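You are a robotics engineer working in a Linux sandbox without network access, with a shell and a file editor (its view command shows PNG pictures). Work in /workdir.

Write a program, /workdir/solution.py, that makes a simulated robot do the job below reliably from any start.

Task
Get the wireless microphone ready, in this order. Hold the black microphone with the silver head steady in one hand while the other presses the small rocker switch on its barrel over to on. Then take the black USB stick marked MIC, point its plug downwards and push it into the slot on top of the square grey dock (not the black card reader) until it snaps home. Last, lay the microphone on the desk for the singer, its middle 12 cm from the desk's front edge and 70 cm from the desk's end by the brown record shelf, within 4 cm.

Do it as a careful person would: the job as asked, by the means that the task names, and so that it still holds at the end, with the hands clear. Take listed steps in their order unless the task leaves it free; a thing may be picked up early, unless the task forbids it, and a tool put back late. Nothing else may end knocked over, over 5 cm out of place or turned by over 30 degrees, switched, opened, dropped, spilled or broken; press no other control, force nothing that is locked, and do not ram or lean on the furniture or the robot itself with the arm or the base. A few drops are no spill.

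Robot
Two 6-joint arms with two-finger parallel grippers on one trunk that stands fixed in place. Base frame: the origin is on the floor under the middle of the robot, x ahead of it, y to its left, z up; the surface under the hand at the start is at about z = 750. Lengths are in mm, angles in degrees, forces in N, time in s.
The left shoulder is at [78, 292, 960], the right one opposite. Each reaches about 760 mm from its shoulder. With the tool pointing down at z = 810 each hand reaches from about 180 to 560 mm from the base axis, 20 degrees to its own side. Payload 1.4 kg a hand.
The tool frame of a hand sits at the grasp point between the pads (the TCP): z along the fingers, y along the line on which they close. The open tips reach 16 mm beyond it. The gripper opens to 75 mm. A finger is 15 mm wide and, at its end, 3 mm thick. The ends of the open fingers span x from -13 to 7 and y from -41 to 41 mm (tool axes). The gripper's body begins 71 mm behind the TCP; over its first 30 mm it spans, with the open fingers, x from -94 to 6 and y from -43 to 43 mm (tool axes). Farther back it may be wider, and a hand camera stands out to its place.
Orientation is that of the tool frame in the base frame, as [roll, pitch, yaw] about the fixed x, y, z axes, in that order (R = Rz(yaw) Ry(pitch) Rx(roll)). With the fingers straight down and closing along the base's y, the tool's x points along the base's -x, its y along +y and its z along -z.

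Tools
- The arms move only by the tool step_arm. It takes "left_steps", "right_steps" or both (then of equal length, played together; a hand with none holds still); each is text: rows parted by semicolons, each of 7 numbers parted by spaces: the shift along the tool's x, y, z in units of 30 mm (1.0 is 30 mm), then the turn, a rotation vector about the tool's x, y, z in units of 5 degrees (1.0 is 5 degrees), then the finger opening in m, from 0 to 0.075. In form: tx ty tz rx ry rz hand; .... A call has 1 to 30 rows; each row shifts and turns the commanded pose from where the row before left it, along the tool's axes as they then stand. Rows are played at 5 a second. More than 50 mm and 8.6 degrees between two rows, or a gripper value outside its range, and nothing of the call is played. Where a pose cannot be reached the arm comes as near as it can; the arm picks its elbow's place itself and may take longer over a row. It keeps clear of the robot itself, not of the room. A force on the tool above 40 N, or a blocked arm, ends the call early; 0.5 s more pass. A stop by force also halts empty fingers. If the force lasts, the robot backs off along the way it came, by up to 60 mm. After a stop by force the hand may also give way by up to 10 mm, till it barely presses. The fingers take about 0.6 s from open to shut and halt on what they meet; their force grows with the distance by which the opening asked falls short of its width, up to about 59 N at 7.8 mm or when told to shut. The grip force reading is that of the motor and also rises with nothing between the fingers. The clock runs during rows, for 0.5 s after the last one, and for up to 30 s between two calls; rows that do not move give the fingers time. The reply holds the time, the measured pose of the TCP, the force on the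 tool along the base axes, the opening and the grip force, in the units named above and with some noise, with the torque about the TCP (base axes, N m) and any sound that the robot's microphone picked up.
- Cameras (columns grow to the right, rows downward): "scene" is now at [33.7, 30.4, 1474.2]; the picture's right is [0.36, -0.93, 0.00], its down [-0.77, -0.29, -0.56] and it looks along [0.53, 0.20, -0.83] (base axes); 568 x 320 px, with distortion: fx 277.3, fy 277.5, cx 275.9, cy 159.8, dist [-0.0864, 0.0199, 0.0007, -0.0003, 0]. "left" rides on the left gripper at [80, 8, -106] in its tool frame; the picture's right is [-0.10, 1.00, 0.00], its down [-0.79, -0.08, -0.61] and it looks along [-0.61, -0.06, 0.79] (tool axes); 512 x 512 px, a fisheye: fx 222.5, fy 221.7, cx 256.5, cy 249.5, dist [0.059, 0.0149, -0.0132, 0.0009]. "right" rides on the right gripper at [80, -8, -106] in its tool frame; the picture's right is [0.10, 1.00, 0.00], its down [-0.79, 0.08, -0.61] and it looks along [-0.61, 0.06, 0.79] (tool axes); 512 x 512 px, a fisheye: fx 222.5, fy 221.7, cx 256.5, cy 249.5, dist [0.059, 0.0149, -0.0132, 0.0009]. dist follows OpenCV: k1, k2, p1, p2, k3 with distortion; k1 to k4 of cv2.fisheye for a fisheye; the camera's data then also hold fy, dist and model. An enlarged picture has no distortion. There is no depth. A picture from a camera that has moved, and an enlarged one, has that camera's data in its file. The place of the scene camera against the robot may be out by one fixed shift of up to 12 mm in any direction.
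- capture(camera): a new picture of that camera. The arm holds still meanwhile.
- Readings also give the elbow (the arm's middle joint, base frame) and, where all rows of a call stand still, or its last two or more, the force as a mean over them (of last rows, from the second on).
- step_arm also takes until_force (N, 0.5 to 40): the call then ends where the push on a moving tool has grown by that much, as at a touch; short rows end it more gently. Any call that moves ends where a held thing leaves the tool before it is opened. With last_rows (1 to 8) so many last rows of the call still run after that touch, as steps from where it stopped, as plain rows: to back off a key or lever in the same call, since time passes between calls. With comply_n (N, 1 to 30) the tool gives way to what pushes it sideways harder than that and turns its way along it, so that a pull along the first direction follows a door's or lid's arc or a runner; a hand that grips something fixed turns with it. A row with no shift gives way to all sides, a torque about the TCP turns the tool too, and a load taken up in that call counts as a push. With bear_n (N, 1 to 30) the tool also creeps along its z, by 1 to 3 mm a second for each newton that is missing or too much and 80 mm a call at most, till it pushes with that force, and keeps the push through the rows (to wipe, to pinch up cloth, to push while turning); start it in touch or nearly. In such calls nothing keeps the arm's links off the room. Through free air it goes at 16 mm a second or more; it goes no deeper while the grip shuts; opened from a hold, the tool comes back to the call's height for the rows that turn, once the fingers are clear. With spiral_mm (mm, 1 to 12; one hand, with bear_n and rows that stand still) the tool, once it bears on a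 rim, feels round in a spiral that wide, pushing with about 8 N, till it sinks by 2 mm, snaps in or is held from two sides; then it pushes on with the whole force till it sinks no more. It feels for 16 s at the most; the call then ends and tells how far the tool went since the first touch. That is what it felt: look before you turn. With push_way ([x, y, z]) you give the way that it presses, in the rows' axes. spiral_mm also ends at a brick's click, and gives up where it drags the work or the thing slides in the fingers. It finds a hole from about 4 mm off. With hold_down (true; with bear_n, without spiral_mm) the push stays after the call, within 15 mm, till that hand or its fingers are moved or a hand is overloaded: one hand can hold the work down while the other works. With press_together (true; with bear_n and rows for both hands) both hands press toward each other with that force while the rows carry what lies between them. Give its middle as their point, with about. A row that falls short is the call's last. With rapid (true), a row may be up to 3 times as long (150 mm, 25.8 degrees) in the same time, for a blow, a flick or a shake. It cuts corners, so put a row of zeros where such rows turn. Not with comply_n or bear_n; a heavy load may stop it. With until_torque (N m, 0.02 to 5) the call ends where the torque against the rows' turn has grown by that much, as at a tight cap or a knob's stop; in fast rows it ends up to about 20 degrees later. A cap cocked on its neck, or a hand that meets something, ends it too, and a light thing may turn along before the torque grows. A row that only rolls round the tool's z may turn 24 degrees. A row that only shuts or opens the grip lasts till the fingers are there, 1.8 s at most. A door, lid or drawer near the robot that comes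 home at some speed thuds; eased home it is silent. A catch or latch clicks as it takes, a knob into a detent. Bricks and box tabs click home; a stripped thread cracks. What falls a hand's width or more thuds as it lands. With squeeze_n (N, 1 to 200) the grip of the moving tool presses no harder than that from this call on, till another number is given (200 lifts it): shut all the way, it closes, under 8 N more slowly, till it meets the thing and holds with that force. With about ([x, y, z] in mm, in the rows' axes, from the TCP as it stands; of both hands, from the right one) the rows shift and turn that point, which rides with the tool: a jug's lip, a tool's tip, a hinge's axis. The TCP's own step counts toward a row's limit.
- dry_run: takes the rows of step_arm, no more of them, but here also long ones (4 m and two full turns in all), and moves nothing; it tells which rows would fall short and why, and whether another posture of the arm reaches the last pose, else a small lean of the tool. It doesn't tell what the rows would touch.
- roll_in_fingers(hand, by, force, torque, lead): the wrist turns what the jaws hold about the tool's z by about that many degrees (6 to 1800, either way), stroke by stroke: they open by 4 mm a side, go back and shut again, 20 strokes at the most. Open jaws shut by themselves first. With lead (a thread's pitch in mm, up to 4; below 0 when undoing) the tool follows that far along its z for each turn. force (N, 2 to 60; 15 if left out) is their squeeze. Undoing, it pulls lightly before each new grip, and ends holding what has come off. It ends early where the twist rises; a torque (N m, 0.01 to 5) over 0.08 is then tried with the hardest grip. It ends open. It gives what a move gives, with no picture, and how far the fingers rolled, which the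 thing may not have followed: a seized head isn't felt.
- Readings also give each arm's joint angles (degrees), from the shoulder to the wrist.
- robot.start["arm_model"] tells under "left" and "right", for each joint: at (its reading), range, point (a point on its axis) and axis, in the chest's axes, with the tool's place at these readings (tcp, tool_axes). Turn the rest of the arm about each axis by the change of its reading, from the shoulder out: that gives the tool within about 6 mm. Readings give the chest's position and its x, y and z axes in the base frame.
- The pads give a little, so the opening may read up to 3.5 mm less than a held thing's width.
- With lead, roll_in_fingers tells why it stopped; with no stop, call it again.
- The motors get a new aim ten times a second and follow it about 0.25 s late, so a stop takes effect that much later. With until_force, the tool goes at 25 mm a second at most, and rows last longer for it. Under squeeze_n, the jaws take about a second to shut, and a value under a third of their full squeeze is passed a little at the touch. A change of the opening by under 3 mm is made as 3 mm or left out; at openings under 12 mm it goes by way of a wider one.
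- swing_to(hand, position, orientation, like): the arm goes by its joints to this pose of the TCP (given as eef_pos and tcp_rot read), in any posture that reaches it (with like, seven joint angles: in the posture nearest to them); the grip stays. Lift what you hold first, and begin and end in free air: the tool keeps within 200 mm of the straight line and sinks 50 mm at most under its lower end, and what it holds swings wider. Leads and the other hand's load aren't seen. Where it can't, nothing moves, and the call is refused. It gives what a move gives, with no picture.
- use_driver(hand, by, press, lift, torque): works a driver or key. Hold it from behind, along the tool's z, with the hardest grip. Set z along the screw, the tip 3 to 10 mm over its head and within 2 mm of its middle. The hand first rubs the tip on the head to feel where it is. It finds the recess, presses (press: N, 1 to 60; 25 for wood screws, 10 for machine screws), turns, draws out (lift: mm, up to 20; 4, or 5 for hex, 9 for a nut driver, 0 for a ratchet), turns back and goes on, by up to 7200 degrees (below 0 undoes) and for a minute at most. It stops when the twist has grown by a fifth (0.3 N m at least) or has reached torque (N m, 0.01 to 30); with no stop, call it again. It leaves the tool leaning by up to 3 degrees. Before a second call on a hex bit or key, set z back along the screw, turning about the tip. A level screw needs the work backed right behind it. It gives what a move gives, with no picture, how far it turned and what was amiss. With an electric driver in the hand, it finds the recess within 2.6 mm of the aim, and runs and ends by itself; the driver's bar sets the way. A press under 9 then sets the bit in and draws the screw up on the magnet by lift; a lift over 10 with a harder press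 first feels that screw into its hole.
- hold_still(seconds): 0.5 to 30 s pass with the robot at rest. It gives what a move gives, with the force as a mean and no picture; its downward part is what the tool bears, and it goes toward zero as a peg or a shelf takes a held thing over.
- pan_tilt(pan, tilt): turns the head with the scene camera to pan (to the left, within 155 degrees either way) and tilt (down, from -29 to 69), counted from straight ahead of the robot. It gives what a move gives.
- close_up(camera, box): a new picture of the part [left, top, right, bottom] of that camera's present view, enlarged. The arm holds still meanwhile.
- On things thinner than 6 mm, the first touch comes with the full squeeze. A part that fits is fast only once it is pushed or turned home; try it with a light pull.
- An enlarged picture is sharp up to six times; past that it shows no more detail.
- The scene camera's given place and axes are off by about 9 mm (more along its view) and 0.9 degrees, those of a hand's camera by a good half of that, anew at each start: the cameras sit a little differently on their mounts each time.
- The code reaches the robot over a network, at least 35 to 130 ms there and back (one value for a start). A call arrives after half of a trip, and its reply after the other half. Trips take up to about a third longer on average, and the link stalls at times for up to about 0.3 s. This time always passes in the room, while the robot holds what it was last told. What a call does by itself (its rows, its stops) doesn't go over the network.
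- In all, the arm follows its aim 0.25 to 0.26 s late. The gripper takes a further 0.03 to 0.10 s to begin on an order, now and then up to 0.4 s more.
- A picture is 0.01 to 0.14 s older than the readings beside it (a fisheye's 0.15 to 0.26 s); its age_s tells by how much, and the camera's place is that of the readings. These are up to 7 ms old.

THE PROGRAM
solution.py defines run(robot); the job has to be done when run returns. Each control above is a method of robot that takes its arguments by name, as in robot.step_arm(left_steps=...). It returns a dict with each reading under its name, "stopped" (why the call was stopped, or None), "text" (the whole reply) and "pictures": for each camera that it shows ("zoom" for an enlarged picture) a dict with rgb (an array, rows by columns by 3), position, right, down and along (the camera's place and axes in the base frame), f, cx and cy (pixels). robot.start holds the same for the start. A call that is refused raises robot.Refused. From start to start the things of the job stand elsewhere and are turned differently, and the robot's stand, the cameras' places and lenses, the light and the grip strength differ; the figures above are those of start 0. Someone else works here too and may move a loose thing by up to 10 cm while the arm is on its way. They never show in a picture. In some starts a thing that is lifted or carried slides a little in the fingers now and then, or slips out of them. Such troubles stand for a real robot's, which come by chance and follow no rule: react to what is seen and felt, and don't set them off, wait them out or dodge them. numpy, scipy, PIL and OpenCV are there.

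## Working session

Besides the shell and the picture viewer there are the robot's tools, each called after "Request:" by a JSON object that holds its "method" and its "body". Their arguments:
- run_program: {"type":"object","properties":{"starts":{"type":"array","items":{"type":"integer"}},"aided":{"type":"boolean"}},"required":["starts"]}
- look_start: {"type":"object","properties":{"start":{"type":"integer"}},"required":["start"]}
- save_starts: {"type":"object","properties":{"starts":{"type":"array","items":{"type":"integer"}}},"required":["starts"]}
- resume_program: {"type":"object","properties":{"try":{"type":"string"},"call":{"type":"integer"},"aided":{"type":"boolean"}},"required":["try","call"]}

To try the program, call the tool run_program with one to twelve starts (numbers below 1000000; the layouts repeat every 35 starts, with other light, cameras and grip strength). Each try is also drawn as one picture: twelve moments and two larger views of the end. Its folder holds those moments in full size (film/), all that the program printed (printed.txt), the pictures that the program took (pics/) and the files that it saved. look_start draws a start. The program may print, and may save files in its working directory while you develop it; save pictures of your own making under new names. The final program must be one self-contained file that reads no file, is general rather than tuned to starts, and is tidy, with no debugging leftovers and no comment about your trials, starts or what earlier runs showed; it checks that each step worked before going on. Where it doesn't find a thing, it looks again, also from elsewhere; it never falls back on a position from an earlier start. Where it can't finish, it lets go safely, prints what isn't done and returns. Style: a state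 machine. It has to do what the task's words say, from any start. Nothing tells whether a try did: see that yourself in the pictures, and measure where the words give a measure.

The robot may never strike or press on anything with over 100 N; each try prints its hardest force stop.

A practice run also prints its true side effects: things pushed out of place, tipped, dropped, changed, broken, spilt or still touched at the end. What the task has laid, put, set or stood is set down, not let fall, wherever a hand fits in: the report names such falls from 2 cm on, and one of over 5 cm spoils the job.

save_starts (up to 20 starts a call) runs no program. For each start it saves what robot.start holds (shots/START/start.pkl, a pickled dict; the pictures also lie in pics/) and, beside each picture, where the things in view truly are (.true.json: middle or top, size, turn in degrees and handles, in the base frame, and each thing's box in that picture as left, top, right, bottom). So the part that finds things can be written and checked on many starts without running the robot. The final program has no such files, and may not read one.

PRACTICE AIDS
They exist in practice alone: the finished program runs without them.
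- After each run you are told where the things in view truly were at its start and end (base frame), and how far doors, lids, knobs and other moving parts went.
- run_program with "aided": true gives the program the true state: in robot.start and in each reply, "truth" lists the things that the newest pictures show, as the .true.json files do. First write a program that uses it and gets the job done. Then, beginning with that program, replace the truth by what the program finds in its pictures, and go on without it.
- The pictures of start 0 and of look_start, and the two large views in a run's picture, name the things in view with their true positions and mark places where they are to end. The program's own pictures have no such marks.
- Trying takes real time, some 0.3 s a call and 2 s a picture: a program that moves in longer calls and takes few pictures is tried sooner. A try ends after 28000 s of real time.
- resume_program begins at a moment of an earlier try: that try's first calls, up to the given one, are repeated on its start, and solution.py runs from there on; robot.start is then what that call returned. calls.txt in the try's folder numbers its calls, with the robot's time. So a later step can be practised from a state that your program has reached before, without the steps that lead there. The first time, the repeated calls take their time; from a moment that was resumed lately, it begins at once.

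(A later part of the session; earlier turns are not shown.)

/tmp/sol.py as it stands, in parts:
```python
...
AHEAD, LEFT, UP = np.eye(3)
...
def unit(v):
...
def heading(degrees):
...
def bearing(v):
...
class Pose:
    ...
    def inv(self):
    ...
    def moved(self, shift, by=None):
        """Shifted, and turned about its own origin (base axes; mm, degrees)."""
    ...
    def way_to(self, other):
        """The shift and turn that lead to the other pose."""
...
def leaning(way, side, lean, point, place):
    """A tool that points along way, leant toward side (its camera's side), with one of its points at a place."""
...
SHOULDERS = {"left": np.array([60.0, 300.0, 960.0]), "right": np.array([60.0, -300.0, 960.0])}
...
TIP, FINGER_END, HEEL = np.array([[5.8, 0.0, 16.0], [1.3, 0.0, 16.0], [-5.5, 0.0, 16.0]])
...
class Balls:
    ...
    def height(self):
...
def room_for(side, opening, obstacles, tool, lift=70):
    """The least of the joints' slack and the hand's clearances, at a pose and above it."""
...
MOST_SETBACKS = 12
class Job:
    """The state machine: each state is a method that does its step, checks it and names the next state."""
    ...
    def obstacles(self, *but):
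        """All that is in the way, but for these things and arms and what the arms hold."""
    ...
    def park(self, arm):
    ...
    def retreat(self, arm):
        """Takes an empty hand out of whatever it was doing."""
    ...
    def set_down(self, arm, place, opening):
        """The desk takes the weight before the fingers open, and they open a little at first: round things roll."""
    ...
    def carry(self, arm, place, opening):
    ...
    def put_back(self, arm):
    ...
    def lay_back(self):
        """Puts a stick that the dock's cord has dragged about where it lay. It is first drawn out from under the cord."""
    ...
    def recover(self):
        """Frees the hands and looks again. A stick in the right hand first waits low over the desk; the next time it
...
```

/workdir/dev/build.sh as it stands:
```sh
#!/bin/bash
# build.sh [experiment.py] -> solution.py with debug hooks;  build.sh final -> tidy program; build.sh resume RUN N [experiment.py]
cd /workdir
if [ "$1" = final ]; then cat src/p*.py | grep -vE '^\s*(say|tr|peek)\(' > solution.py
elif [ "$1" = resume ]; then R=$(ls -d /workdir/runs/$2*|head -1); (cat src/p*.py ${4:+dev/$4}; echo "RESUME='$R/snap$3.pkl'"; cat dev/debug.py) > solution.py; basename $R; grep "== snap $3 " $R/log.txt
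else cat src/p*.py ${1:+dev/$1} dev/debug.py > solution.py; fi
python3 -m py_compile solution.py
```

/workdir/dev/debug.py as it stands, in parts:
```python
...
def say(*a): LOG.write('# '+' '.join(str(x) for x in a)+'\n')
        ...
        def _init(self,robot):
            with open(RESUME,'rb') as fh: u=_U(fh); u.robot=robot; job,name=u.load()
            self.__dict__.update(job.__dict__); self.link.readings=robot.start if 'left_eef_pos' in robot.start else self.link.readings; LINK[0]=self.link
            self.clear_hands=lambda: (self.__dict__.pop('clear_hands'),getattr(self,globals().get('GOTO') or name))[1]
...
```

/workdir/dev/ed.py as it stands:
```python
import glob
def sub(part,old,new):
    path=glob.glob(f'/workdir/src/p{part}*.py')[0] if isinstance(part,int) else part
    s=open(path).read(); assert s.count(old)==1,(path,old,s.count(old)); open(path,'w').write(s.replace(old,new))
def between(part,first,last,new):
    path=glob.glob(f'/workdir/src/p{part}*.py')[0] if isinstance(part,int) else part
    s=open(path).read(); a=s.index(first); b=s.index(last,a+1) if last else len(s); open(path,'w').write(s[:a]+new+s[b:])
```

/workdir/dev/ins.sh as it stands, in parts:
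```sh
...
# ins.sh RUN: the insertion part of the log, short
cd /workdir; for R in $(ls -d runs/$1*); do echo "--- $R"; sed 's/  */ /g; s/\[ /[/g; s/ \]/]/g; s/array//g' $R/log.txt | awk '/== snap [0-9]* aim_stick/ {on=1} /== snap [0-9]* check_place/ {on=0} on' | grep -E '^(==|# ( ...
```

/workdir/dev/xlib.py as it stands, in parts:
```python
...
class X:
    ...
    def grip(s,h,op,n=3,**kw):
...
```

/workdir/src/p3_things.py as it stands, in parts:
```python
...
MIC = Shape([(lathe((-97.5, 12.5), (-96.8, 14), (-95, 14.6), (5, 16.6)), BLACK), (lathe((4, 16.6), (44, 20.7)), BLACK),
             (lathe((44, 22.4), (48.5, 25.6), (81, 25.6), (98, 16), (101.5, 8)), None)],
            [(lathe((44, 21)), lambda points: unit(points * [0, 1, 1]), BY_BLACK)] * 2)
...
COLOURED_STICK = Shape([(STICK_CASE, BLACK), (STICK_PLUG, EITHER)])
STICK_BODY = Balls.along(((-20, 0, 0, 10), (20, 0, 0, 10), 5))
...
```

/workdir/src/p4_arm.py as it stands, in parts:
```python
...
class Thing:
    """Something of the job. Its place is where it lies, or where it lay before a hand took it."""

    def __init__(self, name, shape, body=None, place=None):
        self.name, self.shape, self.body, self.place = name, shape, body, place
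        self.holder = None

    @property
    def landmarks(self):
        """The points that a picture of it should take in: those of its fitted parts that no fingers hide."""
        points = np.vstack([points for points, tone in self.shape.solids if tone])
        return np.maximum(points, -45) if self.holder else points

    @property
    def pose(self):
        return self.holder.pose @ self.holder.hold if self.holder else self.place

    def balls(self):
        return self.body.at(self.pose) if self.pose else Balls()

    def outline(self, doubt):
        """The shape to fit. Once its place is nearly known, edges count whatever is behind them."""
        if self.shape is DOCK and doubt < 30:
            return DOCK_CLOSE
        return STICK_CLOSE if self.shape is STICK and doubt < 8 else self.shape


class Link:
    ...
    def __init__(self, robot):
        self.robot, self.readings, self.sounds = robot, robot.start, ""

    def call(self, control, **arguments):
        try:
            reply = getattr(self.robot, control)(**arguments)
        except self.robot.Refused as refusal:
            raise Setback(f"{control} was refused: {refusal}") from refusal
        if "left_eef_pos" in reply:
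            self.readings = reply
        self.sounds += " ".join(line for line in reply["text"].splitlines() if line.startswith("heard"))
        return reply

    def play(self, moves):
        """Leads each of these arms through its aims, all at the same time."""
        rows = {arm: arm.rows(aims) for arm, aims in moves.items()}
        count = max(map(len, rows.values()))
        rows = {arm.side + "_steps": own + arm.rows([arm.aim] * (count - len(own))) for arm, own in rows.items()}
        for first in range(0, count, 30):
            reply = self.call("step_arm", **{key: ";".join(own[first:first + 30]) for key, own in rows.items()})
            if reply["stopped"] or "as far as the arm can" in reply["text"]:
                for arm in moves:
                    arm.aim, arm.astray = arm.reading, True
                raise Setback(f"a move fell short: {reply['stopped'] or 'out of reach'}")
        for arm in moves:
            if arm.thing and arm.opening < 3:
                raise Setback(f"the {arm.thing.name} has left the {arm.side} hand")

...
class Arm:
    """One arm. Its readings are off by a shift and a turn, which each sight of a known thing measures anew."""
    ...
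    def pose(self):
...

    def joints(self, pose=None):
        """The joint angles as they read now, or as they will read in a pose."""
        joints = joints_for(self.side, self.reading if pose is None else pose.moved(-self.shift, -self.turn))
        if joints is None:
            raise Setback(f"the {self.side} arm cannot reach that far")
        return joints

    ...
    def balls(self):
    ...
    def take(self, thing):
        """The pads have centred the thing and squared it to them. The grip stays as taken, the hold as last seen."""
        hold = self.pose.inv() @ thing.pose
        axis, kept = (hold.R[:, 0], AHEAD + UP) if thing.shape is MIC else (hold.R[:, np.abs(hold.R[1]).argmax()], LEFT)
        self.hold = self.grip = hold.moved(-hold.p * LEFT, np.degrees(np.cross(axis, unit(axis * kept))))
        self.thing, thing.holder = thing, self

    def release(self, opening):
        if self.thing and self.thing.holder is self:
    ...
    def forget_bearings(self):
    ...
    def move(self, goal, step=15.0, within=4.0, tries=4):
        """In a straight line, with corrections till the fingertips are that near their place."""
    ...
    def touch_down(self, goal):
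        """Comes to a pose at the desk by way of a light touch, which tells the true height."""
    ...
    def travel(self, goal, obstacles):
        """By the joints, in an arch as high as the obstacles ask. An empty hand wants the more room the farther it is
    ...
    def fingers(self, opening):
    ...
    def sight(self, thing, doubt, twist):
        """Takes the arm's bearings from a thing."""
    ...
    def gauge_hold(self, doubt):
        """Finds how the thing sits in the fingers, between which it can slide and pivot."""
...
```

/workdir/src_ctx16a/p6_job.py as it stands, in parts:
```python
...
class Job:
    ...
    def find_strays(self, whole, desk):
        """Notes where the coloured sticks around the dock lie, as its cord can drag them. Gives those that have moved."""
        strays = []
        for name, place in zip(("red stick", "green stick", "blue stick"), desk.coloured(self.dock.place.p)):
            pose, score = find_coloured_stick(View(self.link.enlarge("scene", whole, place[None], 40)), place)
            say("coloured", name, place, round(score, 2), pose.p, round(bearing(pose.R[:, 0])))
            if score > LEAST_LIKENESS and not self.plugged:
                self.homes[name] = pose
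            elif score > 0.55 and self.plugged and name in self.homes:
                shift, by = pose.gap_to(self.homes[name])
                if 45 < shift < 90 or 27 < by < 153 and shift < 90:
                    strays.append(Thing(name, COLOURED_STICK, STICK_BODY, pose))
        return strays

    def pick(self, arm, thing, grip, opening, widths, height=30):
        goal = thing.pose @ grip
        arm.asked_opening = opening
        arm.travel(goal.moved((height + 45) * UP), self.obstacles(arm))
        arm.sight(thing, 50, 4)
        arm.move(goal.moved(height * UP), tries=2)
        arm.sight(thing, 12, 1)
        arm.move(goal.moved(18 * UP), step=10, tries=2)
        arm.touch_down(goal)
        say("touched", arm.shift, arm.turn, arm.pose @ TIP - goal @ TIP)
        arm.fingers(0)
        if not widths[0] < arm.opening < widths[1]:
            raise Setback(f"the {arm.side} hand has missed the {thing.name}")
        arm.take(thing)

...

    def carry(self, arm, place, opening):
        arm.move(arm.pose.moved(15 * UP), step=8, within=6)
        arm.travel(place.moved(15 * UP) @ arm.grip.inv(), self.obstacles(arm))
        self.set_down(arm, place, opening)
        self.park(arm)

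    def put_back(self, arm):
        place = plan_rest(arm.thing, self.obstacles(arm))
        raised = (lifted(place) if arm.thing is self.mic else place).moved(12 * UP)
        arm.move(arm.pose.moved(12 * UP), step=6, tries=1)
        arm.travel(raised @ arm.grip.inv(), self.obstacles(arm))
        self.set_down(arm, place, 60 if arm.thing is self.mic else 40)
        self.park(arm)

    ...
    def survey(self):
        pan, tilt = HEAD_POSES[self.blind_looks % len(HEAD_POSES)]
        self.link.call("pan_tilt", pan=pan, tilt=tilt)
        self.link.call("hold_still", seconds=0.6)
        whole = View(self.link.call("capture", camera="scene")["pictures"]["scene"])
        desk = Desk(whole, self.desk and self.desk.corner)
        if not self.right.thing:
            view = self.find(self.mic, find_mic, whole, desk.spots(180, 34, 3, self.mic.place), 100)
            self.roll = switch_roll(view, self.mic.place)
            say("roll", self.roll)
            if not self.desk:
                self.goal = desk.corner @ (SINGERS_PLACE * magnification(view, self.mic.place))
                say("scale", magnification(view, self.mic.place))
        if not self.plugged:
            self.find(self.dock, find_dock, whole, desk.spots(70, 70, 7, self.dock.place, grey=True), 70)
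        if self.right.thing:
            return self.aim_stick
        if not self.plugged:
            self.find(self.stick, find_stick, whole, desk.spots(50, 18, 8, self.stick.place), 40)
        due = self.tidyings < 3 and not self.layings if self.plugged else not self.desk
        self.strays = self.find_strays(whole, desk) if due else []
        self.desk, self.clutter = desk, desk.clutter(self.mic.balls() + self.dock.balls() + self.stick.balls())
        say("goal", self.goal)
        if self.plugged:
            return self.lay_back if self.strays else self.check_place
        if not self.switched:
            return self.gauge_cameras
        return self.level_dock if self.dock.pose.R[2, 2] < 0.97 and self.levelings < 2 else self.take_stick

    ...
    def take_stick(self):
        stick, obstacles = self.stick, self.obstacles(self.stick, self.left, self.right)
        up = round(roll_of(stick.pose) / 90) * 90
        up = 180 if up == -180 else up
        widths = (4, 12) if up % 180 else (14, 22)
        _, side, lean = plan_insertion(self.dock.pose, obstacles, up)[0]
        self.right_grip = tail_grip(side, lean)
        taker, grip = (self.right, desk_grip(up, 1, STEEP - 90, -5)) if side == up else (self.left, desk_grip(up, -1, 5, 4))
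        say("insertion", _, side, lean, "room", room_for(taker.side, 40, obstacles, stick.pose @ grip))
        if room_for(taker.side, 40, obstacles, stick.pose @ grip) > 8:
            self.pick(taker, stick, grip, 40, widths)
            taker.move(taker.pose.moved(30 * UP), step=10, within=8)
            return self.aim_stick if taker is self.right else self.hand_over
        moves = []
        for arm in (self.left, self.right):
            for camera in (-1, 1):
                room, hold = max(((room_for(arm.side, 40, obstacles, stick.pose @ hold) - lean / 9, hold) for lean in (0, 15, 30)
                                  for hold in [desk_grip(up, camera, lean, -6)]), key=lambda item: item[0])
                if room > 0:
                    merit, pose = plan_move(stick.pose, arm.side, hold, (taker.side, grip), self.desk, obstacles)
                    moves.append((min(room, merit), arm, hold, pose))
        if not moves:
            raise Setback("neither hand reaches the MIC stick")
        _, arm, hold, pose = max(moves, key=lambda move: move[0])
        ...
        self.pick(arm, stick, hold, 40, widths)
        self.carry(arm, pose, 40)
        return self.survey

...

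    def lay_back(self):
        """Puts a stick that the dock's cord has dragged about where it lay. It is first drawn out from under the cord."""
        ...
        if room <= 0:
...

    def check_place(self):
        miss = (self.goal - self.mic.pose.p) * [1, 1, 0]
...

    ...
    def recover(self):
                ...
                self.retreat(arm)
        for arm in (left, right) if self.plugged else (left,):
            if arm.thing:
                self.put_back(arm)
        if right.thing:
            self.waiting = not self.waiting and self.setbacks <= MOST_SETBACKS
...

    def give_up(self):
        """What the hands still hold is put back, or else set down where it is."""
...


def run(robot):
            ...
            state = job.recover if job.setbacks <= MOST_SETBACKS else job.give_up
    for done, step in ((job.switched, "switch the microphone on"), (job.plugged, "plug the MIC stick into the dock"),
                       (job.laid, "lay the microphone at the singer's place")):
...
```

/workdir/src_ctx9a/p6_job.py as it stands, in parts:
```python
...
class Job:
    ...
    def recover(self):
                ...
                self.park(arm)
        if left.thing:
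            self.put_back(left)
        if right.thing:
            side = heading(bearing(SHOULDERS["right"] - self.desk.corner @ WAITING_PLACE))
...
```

View /workdir/dev/v.png

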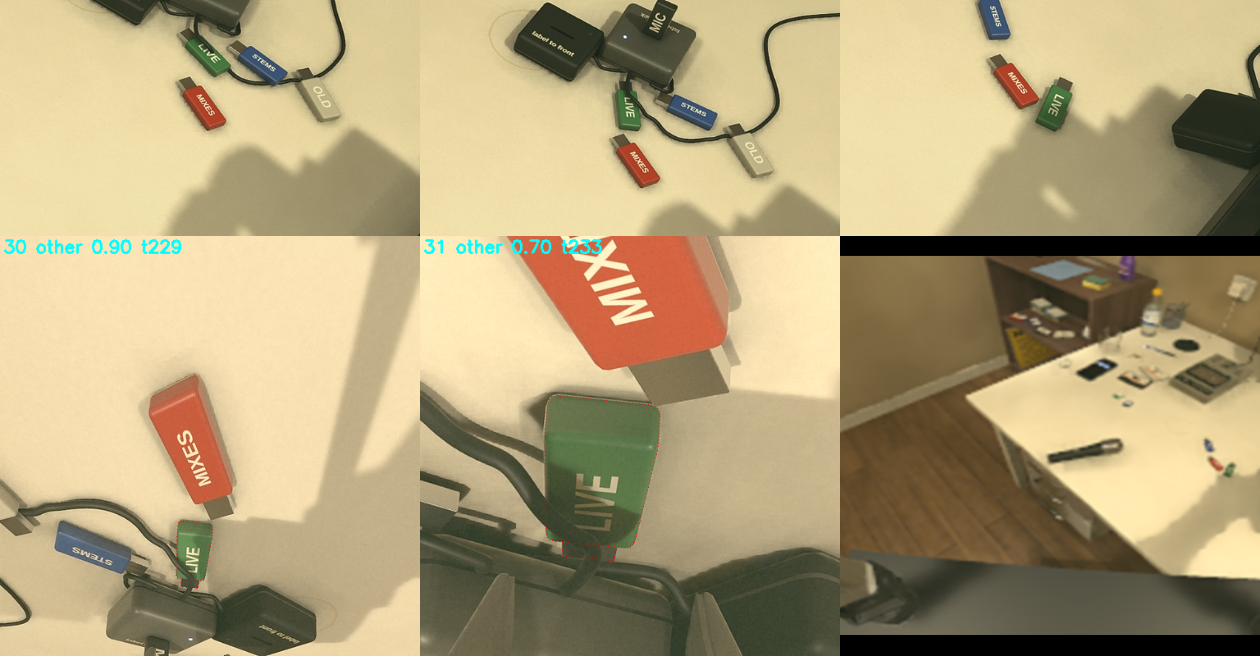

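```bash
cd /workdir; cat > /tmp/ed1.py <<'EOF'
from ed import sub, between
# slips
sub(4,'''        self.robot, self.readings, self.sounds = robot, robot.start, ""
''','''        self.robot, self.readings, self.sounds, self.slips = robot, robot.start, "", set()
''')
sub(4,'''        return reply

    def play''','''        self.slips |= {side for side in SHOULDERS if f"({side} hand): the held thing left" in reply["text"]}
        return reply

    def play''')
sub(4,'''            if arm.thing and arm.opening < 3:
''','''            if arm.emptied:
''')
sub(4,'''    def joints(self, pose=None):
''','''    @property
    def emptied(self):
        """Whether the thing that the fingers should hold has left them. A stop can halt them before they are shut."""
        return self.thing and (self.side in self.link.slips or self.opening < (24 if self.thing.shape is MIC else 3))

    def joints(self, pose=None):
''')
sub(4,'''        self.thing, thing.holder = thing, self
''','''        self.thing, thing.holder = thing, self
        self.link.slips.discard(self.side)
''')
sub(6,'''            if arm.thing and arm.opening < 3:
''','''            if arm.emptied:
''')
between(6,'''    def give_up(self):''','''    for done, step in''','''    def let_go(self):
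        """What the hands could not put back is set down where it is."""
        for arm in (self.right, self.left):
            if arm.thing and not arm.emptied:
                with suppress(Setback):
                    arm.move(arm.pose.moved(-(arm.thing.balls().height() + 2) * UP), step=5, tries=2)
            if arm.thing:
                with suppress(Setback):
                    arm.release(arm.opening + 4)
            self.retreat(arm)
        return self.survey

    def give_up(self):
        with suppress(Setback):
            self.recover()
        self.let_go()
        return None


def run(robot):
    job = Job(robot)
    state, in_a_row = job.clear_hands, 0
    while state:
        try:
            state, in_a_row = state(), 0
        except Setback as setback:
            print(f"{state.__name__}: {setback}")
            job.setbacks, in_a_row = job.setbacks + 1, in_a_row + 1
            state = job.give_up if job.setbacks > MOST_SETBACKS else job.let_go if in_a_row > 2 else job.recover
''')
# nudging instead of gripping
between(6,'''    def pick(self''','''        arm.fingers(0)
        if not widths''','''    def approach(self, arm, thing, goal, opening, height=30):
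        """Brings the fingertips down to a pose by a thing on the desk, with two looks at it on the way."""
        arm.asked_opening = opening
        arm.travel(goal.moved((height + 45) * UP), self.obstacles(arm))
        arm.sight(thing, 50, 4)
        arm.move(goal.moved(height * UP), tries=2)
        arm.sight(thing, 12, 1)
        arm.move(goal.moved(18 * UP), step=10, tries=2)
        arm.touch_down(goal)
        say("touched", arm.shift, arm.turn, arm.pose @ TIP - goal @ TIP)

    def pick(self, arm, thing, grip, opening, widths, height=30):
        self.approach(arm, thing, thing.pose @ grip, opening, height)
''')
between(6,'''    def carry(self''','''    def put_back(self''','')
sub(6,'''        self.carry(arm, pose, 40)
''','''        arm.move(arm.pose.moved(15 * UP), step=8, within=6)
        arm.travel(pose.moved(15 * UP) @ arm.grip.inv(), self.obstacles(arm))
        self.set_down(arm, pose, 40)
        self.park(arm)
''')
between(6,'''    def lay_back(self''','''    def check_place(self''','''    def turn_back(self):
        """Pushes at the tail of a stick that the dock's cord has turned. Shut fingers cannot catch the cord."""
        right, stick = self.right, self.strays.pop()
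        angle = np.clip(stick.place.way_to(self.homes[stick.name])[1][2], -45, 45)
        first, last = (stick.place @ (-20, aside, -4.5) for aside in (21 * np.sign(angle), 13 * np.sign(angle) - 0.6 * angle))
        tools = [leaning(-UP, heading(bearing(SHOULDERS["right"] - first)), lean, TIP, first) for lean in range(20, 51, 5)]
        rooms = [room_for("right", 0, self.obstacles(right), tool) for tool in tools]
        say("turn back", stick.name, angle, np.round(rooms))
        if max(rooms) < 0:
            print(f"NOT done: turn the {stick.name} back, as it is out of reach")
            del self.homes[stick.name]
            return self.turn_back if self.strays else self.check_place
        self.tidyings += 1
        tool = tools[np.minimum(rooms, 12).argmax()]
        self.approach(right, stick, tool, 0)
        right.move(tool.moved(last - first + 2 * UP), step=3, within=3, tries=2)
        right.move(right.pose.moved(5 * unit(first - last) + 60 * UP), step=8, within=15)
        self.park(right)
        return self.survey

''')
sub(6,'''return self.lay_back if self.strays else self.check_place
        if not self.switched''','''return self.turn_back if self.strays else self.check_place
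        if not self.switched''')
sub(6,'''as its cord can drag them. Gives those that have moved."""''','''as its cord can turn them. Gives those that it has turned."""''')
sub(6,'''                if 45 < shift < 90 or 27 < by < 153 and shift < 90:
''','''                if 27 < by < 120 and shift < 50:
''')
sub(6,'''strays.append(Thing(name, COLOURED_STICK, STICK_BODY, pose))''','''strays.append(Thing(name, COLOURED_STICK, place=pose))''')
sub(6,'''        self.set_down(arm, place, 60 if arm.thing is self.mic else 40)
''','''        self.set_down(arm, place, 60 if arm.thing is self.mic else 40)
''')
sub(6,'''        for arm in (left, right) if self.plugged else (left,):
            if arm.thing:
                self.put_back(arm)
''','''        if left.thing:
            self.put_back(left)
''')
EOF
cd dev; PYTHONPATH=. python3 /tmp/ed1.py; cd ..; grep -n "put_back\|lay_back\|carry" src/*.py | cut -c1-140; cat > dev/e_tidy.py <<'EOF'

_check=Job.check_place
def check_place(self): return None
Job.check_place=check_place
EOF
sed -i "s/self.__dict__.update(job.__dict__);/self.__dict__.update(job.__dict__); self.link.__dict__.setdefault('slips',set());/" dev/debug.py
dev/build.sh resume 096_start247 15 e_tidy.py
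```

```text
src/p4_arm.py:177:        """The same to carry the microphone."""
src/p6_job.py:114:    def put_back(self, arm):
src/p6_job.py:318:        self.put_back(left)
src/p6_job.py:562:            self.put_back(left)
096_start247
== snap 15 survey call 140 t 218.6
```

Request:
{"method": "resume_program", "body": {"try": "096_start247", "call": 140}}

```text
start 247: the program ran to its end; ended at 256 s after 28 calls; force stops 0; side effects: none; picture: runs/097_start247/film.png
truly, at the start (base frame, mm): wireless microphone middle [522.0, 30.0, 772.0], turned -135.0 degrees; usb dock middle [673.0, -339.0, 766.0], turned 60.0 degrees; microphone receiver middle [410.0, -85.0, 754.0], turned -135.0 degrees; pitch wheel middle [382.0, -474.0, 790.0], turned to -0.0 degrees (shut -40.0, open 40.0); usb stick middle [545.0, -310.0, 754.0], turned -65.0 degrees; modulation wheel middle [361.0, -495.0, 790.0], turned to -0.0 degrees (shut 0.0, open 80.0); volume slider middle [338.0, -518.0, 813.0], slid to 22.0 (shut 0.0, open 44.0); octave down button middle [425.0, -515.0, 807.0], slid to -0.0 (shut 0.0, open 2.0); usb stick middle [604.0, -322.0, 755.0], turned -56.0 degrees; octave up button middle [405.0, -537.0, 807.0], slid to -0.0 (shut 0.0, open 2.0); first octave c key middle [322.0, -548.0, 799.0], turned to -0.0 degrees (shut 0.0, open 3.0)
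truly, at the end (base frame, mm): wireless microphone middle [531.0, 29.0, 772.0], turned -136.0 degrees; usb dock middle [673.0, -338.0, 766.0], turned 59.0 degrees; desk front top [138.0, -421.0, 750.0], turned -135.0 degrees; volume slider middle [338.0, -518.0, 813.0], slid to 22.0 (shut 0.0, open 44.0); first octave d key middle [305.0, -568.0, 799.0], turned to -0.0 degrees (shut 0.0, open 3.0); first octave c key middle [322.0, -548.0, 799.0], turned to -0.0 degrees (shut 0.0, open 3.0); first octave e key middle [286.0, -586.0, 799.0], turned to -0.0 degrees (shut 0.0, open 3.0); first octave f key middle [272.0, -599.0, 799.0], turned to -0.0 degrees (shut 0.0, open 3.0); first octave g key middle [255.0, -618.0, 799.0], turned to -0.0 degrees (shut 0.0, open 3.0); first octave c sharp key middle [338.0, -579.0, 804.0], turned to -0.0 degrees (shut 0.0, open 3.0); first octave d sharp key middle [318.0, -600.0, 804.0], turned to -0.0 degrees (shut 0.0, open 3.0); first octave f sharp key middle [289.0, -630.0, 804.0], turned to -0.0 degrees (shut 0.0, open 3.0); first octave a key middle [237.0, -637.0, 799.0], turned to -0.0 degrees (shut 0.0, open 3.0); modulation wheel middle [361.0, -495.0, 790.0], turned to -0.0 degrees (shut 0.0, open 80.0); first octave g sharp key middle [270.0, -650.0, 804.0], turned to -0.0 degrees (shut 0.0, open 3.0); midi keyboard power switch middle [382.0, -560.0, 808.0], turned to 10.0 degrees (shut -10.0, open 10.0)
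truly, parts that move: pitch wheel turns from -40 (shut) to 40 (open) degrees: -0 at the start, -0 to -0 on the way, -0 at the end; modulation wheel turns from 0 (shut) to 80 (open) degrees: -0 at the start, -0 to -0 on the way, -0 at the end; volume slider slides from 0 (shut) to 44 (open) mm: 22 at the start, 22 to 22 on the way, 22 at the end; octave down button slides from 0 (shut) to 2 (open) mm: -0 at the start, -0 to -0 on the way, -0 at the end; octave up button slides from 0 (shut) to 2 (open) mm: -0 at the start, -0 to -0 on the way, -0 at the end; first octave c key turns from 0 (shut) to 3 (open) degrees: -0 at the start, -0 to -0 on the way, -0 at the end; first octave d key turns from 0 (shut) to 3 (open) degrees: -0 at the start, -0 to -0 on the way, -0 at the end; first octave e key turns from 0 (shut) to 3 (open) degrees: -0 at the start, -0 to -0 on the way, -0 at the end
done: switch the microphone on
done: plug the MIC stick into the dock
NOT done: lay the microphone at the singer's place
```

```bash
cd /workdir; grep "coloured\|turn back\|touch\|fit\|!!" runs/097_start247/log.txt | cut -c1-130; dev/build.sh resume 095_start212 15 e_tidy.py
```

```text
# coloured red stick [ 517. -310.  750.] 0.99 [ 528.7 -303.5  754.5] 27
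# coloured green stick [ 577. -307.  750.] 0.87 [ 589.7 -307.6  754.5] -4
# coloured blue stick [ 586. -373.  750.] 0.95 [ 588.  -362.1  754.5] 60
# turn back green stick 40.5817905242877 [17. 24. 32. 34. 33. 29. 16.]
   fit 0 other 0.87 [21.7 -5.4 -3.2] [ 0.1 -0.6  0.1]
   fit 1 other 0.87 [-1.1 -0.8  1.9] [ 0.  -0.8 -0.1]
# touch 2.8
# touched [-19.1   6.4  -0.9] [-0.1  1.4 -0. ] [-0.4 -0.  -0.3]
# coloured red stick [ 517. -310.  750.] 0.99 [ 528.8 -303.4  754.5] 27
# coloured green stick [ 580. -319.  750.] 0.87 [ 592.1 -315.9  754.5] 10
# coloured blue stick [ 595. -358.  750.] 0.95 [ 588.1 -362.2  754.5] 60
095_start212
== snap 15 survey call 132 t 216.6
```

```bash
cd /workdir; sed -i 's/if 27 < by < 120 and shift < 50:/if 25 < by < 120 and shift < 50:/; s/due = self.tidyings < 3 and/due = self.tidyings < 4 and/' src/p6_job.py; python3 - <<'EOF'
s=open('/workdir/dev/debug.py').read()
if 'homes=' not in s:
    s=s.replace("self.link.__dict__.setdefault('slips',set());","self.link.__dict__.setdefault('slips',set());")
open('/workdir/dev/debug.py','w').write(s)
EOF
dev/build.sh resume 095_start212 15 e_tidy.py
```

```text
095_start212
== snap 15 survey call 132 t 216.6
```

Request:
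{"method": "resume_program", "body": {"try": "095_start212", "call": 132}}

```text
start 212: the program ran to its end; ended at 299 s after 57 calls; force stops 0; side effects: none; picture: runs/098_start212/film.png
truly, at the start (base frame, mm): wireless microphone middle [522.0, 30.0, 772.0], turned -135.0 degrees; usb dock middle [673.0, -339.0, 766.0], turned 60.0 degrees; microphone receiver middle [410.0, -85.0, 754.0], turned -135.0 degrees; usb stick middle [545.0, -310.0, 754.0], turned -65.0 degrees; pitch wheel middle [382.0, -474.0, 790.0], turned to -0.0 degrees (shut -40.0, open 40.0); modulation wheel middle [361.0, -495.0, 790.0], turned to -0.0 degrees (shut 0.0, open 80.0); volume slider middle [338.0, -518.0, 813.0], slid to 22.0 (shut 0.0, open 44.0); octave down button middle [425.0, -515.0, 807.0], slid to -0.0 (shut 0.0, open 2.0); usb stick middle [604.0, -322.0, 755.0], turned -56.0 degrees
truly, at the end (base frame, mm): wireless microphone middle [525.0, 33.0, 772.0], turned -136.0 degrees; usb dock middle [676.0, -345.0, 766.0], turned 60.0 degrees; desk front top [138.0, -421.0, 750.0], turned -135.0 degrees; volume slider middle [338.0, -518.0, 813.0], slid to 22.0 (shut 0.0, open 44.0); first octave d key middle [305.0, -568.0, 799.0], turned to -0.0 degrees (shut 0.0, open 3.0); first octave e key middle [286.0, -586.0, 799.0], turned to -0.0 degrees (shut 0.0, open 3.0); first octave c key middle [322.0, -548.0, 799.0], turned to -0.0 degrees (shut 0.0, open 3.0); first octave f key middle [272.0, -599.0, 799.0], turned to -0.0 degrees (shut 0.0, open 3.0); first octave g key middle [255.0, -618.0, 799.0], turned to -0.0 degrees (shut 0.0, open 3.0); first octave d sharp key middle [318.0, -600.0, 804.0], turned to -0.0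 degrees (shut 0.0, open 3.0); first octave c sharp key middle [338.0, -579.0, 804.0], turned to -0.0 degrees (shut 0.0, open 3.0); first octave f sharp key middle [289.0, -630.0, 804.0], turned to -0.0 degrees (shut 0.0, open 3.0); first octave a key middle [237.0, -637.0, 799.0], turned to -0.0 degrees (shut 0.0, open 3.0); modulation wheel middle [361.0, -495.0, 790.0], turned to -0.0 degrees (shut 0.0, open 80.0); first octave g sharp key middle [270.0, -650.0, 804.0], turned to -0.0 degrees (shut 0.0, open 3.0); midi keyboard power switch middle [382.0, -560.0, 808.0], turned to 10.0 degrees (shut -10.0, open 10.0)
truly, parts that move: pitch wheel turns from -40 (shut) to 40 (open) degrees: -0 at the start, -0 to -0 on the way, -0 at the end; modulation wheel turns from 0 (shut) to 80 (open) degrees: -0 at the start, -0 to -0 on the way, -0 at the end; volume slider slides from 0 (shut) to 44 (open) mm: 22 at the start, 22 to 22 on the way, 22 at the end; octave down button slides from 0 (shut) to 2 (open) mm: -0 at the start, -0 to -0 on the way, -0 at the end; first octave d key turns from 0 (shut) to 3 (open) degrees: -0 at the start, -0 to -0 on the way, -0 at the end; first octave e key turns from 0 (shut) to 3 (open) degrees: -0 at the start, -0 to -0 on the way, -0 at the end; first octave c key turns from 0 (shut) to 3 (open) degrees: -0 at the start, -0 to -0 on the way, -0 at the end; first octave f key turns from 0 (shut) to 3 (open) degrees: -0 at the start, -0 to -0 on the way, -0 at the end
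done: switch the microphone on
done: plug the MIC stick into the dock
NOT done: lay the microphone at the singer's place
```

```bash
cd /workdir; grep "coloured\|turn back\|touch\|fit\|!!" runs/098_start212/log.txt | cut -c1-110
cp -r src src_ctx16b; for s in 184 183 186; do dev/brief.sh 096_start$s | sed 's/.*take_stick/take_stick/' | cut -c1-100 >/dev/null; done; grep -B7 "!! hand_over" runs/096_start184/log.txt | cut -c1-110;  grep -A3 -B2 "# guide" runs/096_start184/log.txt | grep "fit\|guide" | sed -n 7,9p | cut -c1-110
```

```text
# coloured red stick [ 532. -331.  750.] 0.99 [ 542.5 -323.8  754.5] 25
# coloured green stick [ 586. -334.  750.] 0.87 [ 599.7 -333.2  754.5] 2
# coloured blue stick [ 613. -382.  750.] 0.96 [ 605.7 -383.   754.5] 74
# turn back blue stick -29.1372203637551 [-190.    5.   13.   20.   28.   29.   16.]
   fit 0 other 0.98 [11.7 15.9 -5.8] [1.6 1.2 0.9]
   fit 1 other 0.98 [-3.2  2.4  2.6] [-0.2 -0.4  0.2]
# touch 5.6
# touched [-10.8 -15.9  -1.7] [-1.4 -0.8 -1.1] [-0.4  0.2  0. ]
# coloured red stick [ 532. -331.  750.] 0.99 [ 542.5 -323.8  754.5] 25
# coloured green stick [ 586. -334.  750.] 0.88 [ 599.8 -333.1  754.5] 2
# coloured blue stick [ 604. -379.  750.] 0.96 [ 597.2 -380.9  754.5] 65
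# turn back green stick 32.081756041157604 [14. 22. 29. 34. 33. 29. 16.]
   fit 2 other 0.92 [-0.1 -3.5 -6.7] [-1.5 -3.6  1.6]
   fit 3 other 0.82 [3.2 0.2 2.1] [-0.1 -0.3  0.1]
# touch 5.7
# touched [ -7.1 -14.5  -0.8] [ 0.1  3.2 -2.8] [-2.3  0.  -1.2]
# coloured red stick [ 532. -331.  750.] 0.99 [ 542.5 -323.8  754.5] 25
# coloured green stick [ 586. -349.  750.] 0.91 [ 598.7 -340.4  754.5] 24
# coloured blue stick [ 607. -382.  750.] 0.94 [ 599.2 -385.6  754.5] 67
127 222.7 r n1  [345.8, -32.3, 835.2] [-120.0, -5.1, -39.7] F[1.4, -0.1, 2.6] o53.8/0.1 
   fit 23 stick 0.74 [21.1  0.4  3.5] [ 0.2  3.4 -1.9]
   fit 24 other 0.53 [-14.6   0.9  -4.5] [-7.8  0.   1.8]
# guide [29.9 15.6  1.4] [ 0.7 -1.1  4. ]
   fit 25 stick 0.69 [ 12.4 -20.9  18.4] [-1.2  3.6 -3.1]
   fit 26 other 0.54 [-14.    0.3  -5.6] [-8.7  0.9  1.9]
# guide [29.9 15.6  1.4] [ 0.7 -1.1  4. ]
!! hand_over: the hands do not see each other
   fit 31 stick 0.97 [  6.3   7.1 -13.1] [-4.   8.4 -1.4]
   fit 32 other 0.95 [-3.4  6.6  2.1] [-2.4 -0.5 -2.4]
# guide [-13.2  -6.5   2.4] [ 2.9 -9.1 -0.3]
```

```bash
cd /workdir; cat > /tmp/ed1.py <<'EOF'
from ed import sub
sub(6,'''        left.forget_bearings()
        left.gauge_hold(8)
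''','''        left.forget_bearings()
        right.forget_bearings()
        left.gauge_hold(8)
''')
EOF
cd dev; PYTHONPATH=. python3 /tmp/ed1.py; cd ..; for s in 183 186 181; do echo; echo $s; grep "^== \|^!!" runs/096_start$s/log.txt | awk '/^==/{printf "%s@%s ", $4,$6} /^!!/{printf "!! "}' | sed 's/.*gauge_cameras@[0-9]* take_mic/take_mic/'; done; echo; grep "# corners\|# upright" runs/096_start186/log.txt | tr -s ' ' | sed 's/array//g' | cut -c1-100
```

```text
183
take_mic@21 offer_mic@33 press_switch@41 return_mic@62 survey@73 take_stick@79 survey@98 take_stick@104 hand_over@116 aim_stick@146 enter_slot@158 !! recover@172 survey@174 aim_stick@178 enter_slot@190 withdraw_plug@207 aim_stick@211 enter_slot@222 withdraw_plug@246 enter_slot@250 straighten@267 push_home@273 restore_dock@276 leave_stick@276 survey@280 check_place@287 take_mic@287 lay_mic@299 survey@307 check_place@311 
186
take_mic@31 offer_mic@44 press_switch@52 return_mic@75 survey@90 level_dock@96 survey@107 level_dock@113 survey@124 take_stick@130 hand_over@143 aim_stick@175 enter_slot@186 withdraw_plug@212 enter_slot@215 straighten@241 push_home@247 withdraw_plug@252 aim_stick@256 enter_slot@267 withdraw_plug@296 enter_slot@299 straighten@322 withdraw_plug@328 aim_stick@332 enter_slot@344 straighten@365 push_home@371 restore_dock@377 leave_stick@377 survey@381 check_place@388 take_mic@388 lay_mic@401 survey@414 check_place@418 take_mic@418 lay_mic@433 survey@445 check_place@449 
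181
take_mic@130 offer_mic@146 press_switch@154 return_mic@174 survey@185 take_stick@191 hand_over@206 aim_stick@238 enter_slot@249 straighten@279 push_home@285 restore_dock@291 leave_stick@291 survey@295 check_place@302 take_mic@302 lay_mic@315 survey@324 check_place@328 
# corners [-1 -1 0] drift (([0., 0., 0.]), ([0., 0., 0.]))
# corners [1 1 0] drift (([-0.2, 3.7, -0.4]), ([ 0.5, -0.2, 0.2]))
# upright [ 4.2 0.3 -5.3]
# corners [-1 -1 0] drift (([ 5.7, -1.8, -1.2]), ([ 0.2, -1.3, 0.7]))
# corners [ 1 -1 0] drift (([ 5.9, 1.7, -1.3]), ([ 0.5, -1.6, 0.6]))
# upright [ 2.4 -0.1 3.9]
# corners [1 1 0] drift (([ 4.2, 7.5, -2.2]), ([-0.4, -1.8, -1.2]))
# upright [ 2.4 0.2 -7.5]
```

```bash
cd /workdir; dev/build.sh; rm -rf src_ctx16b; cp -r src src_ctx16b
```

```text
(no output)
```

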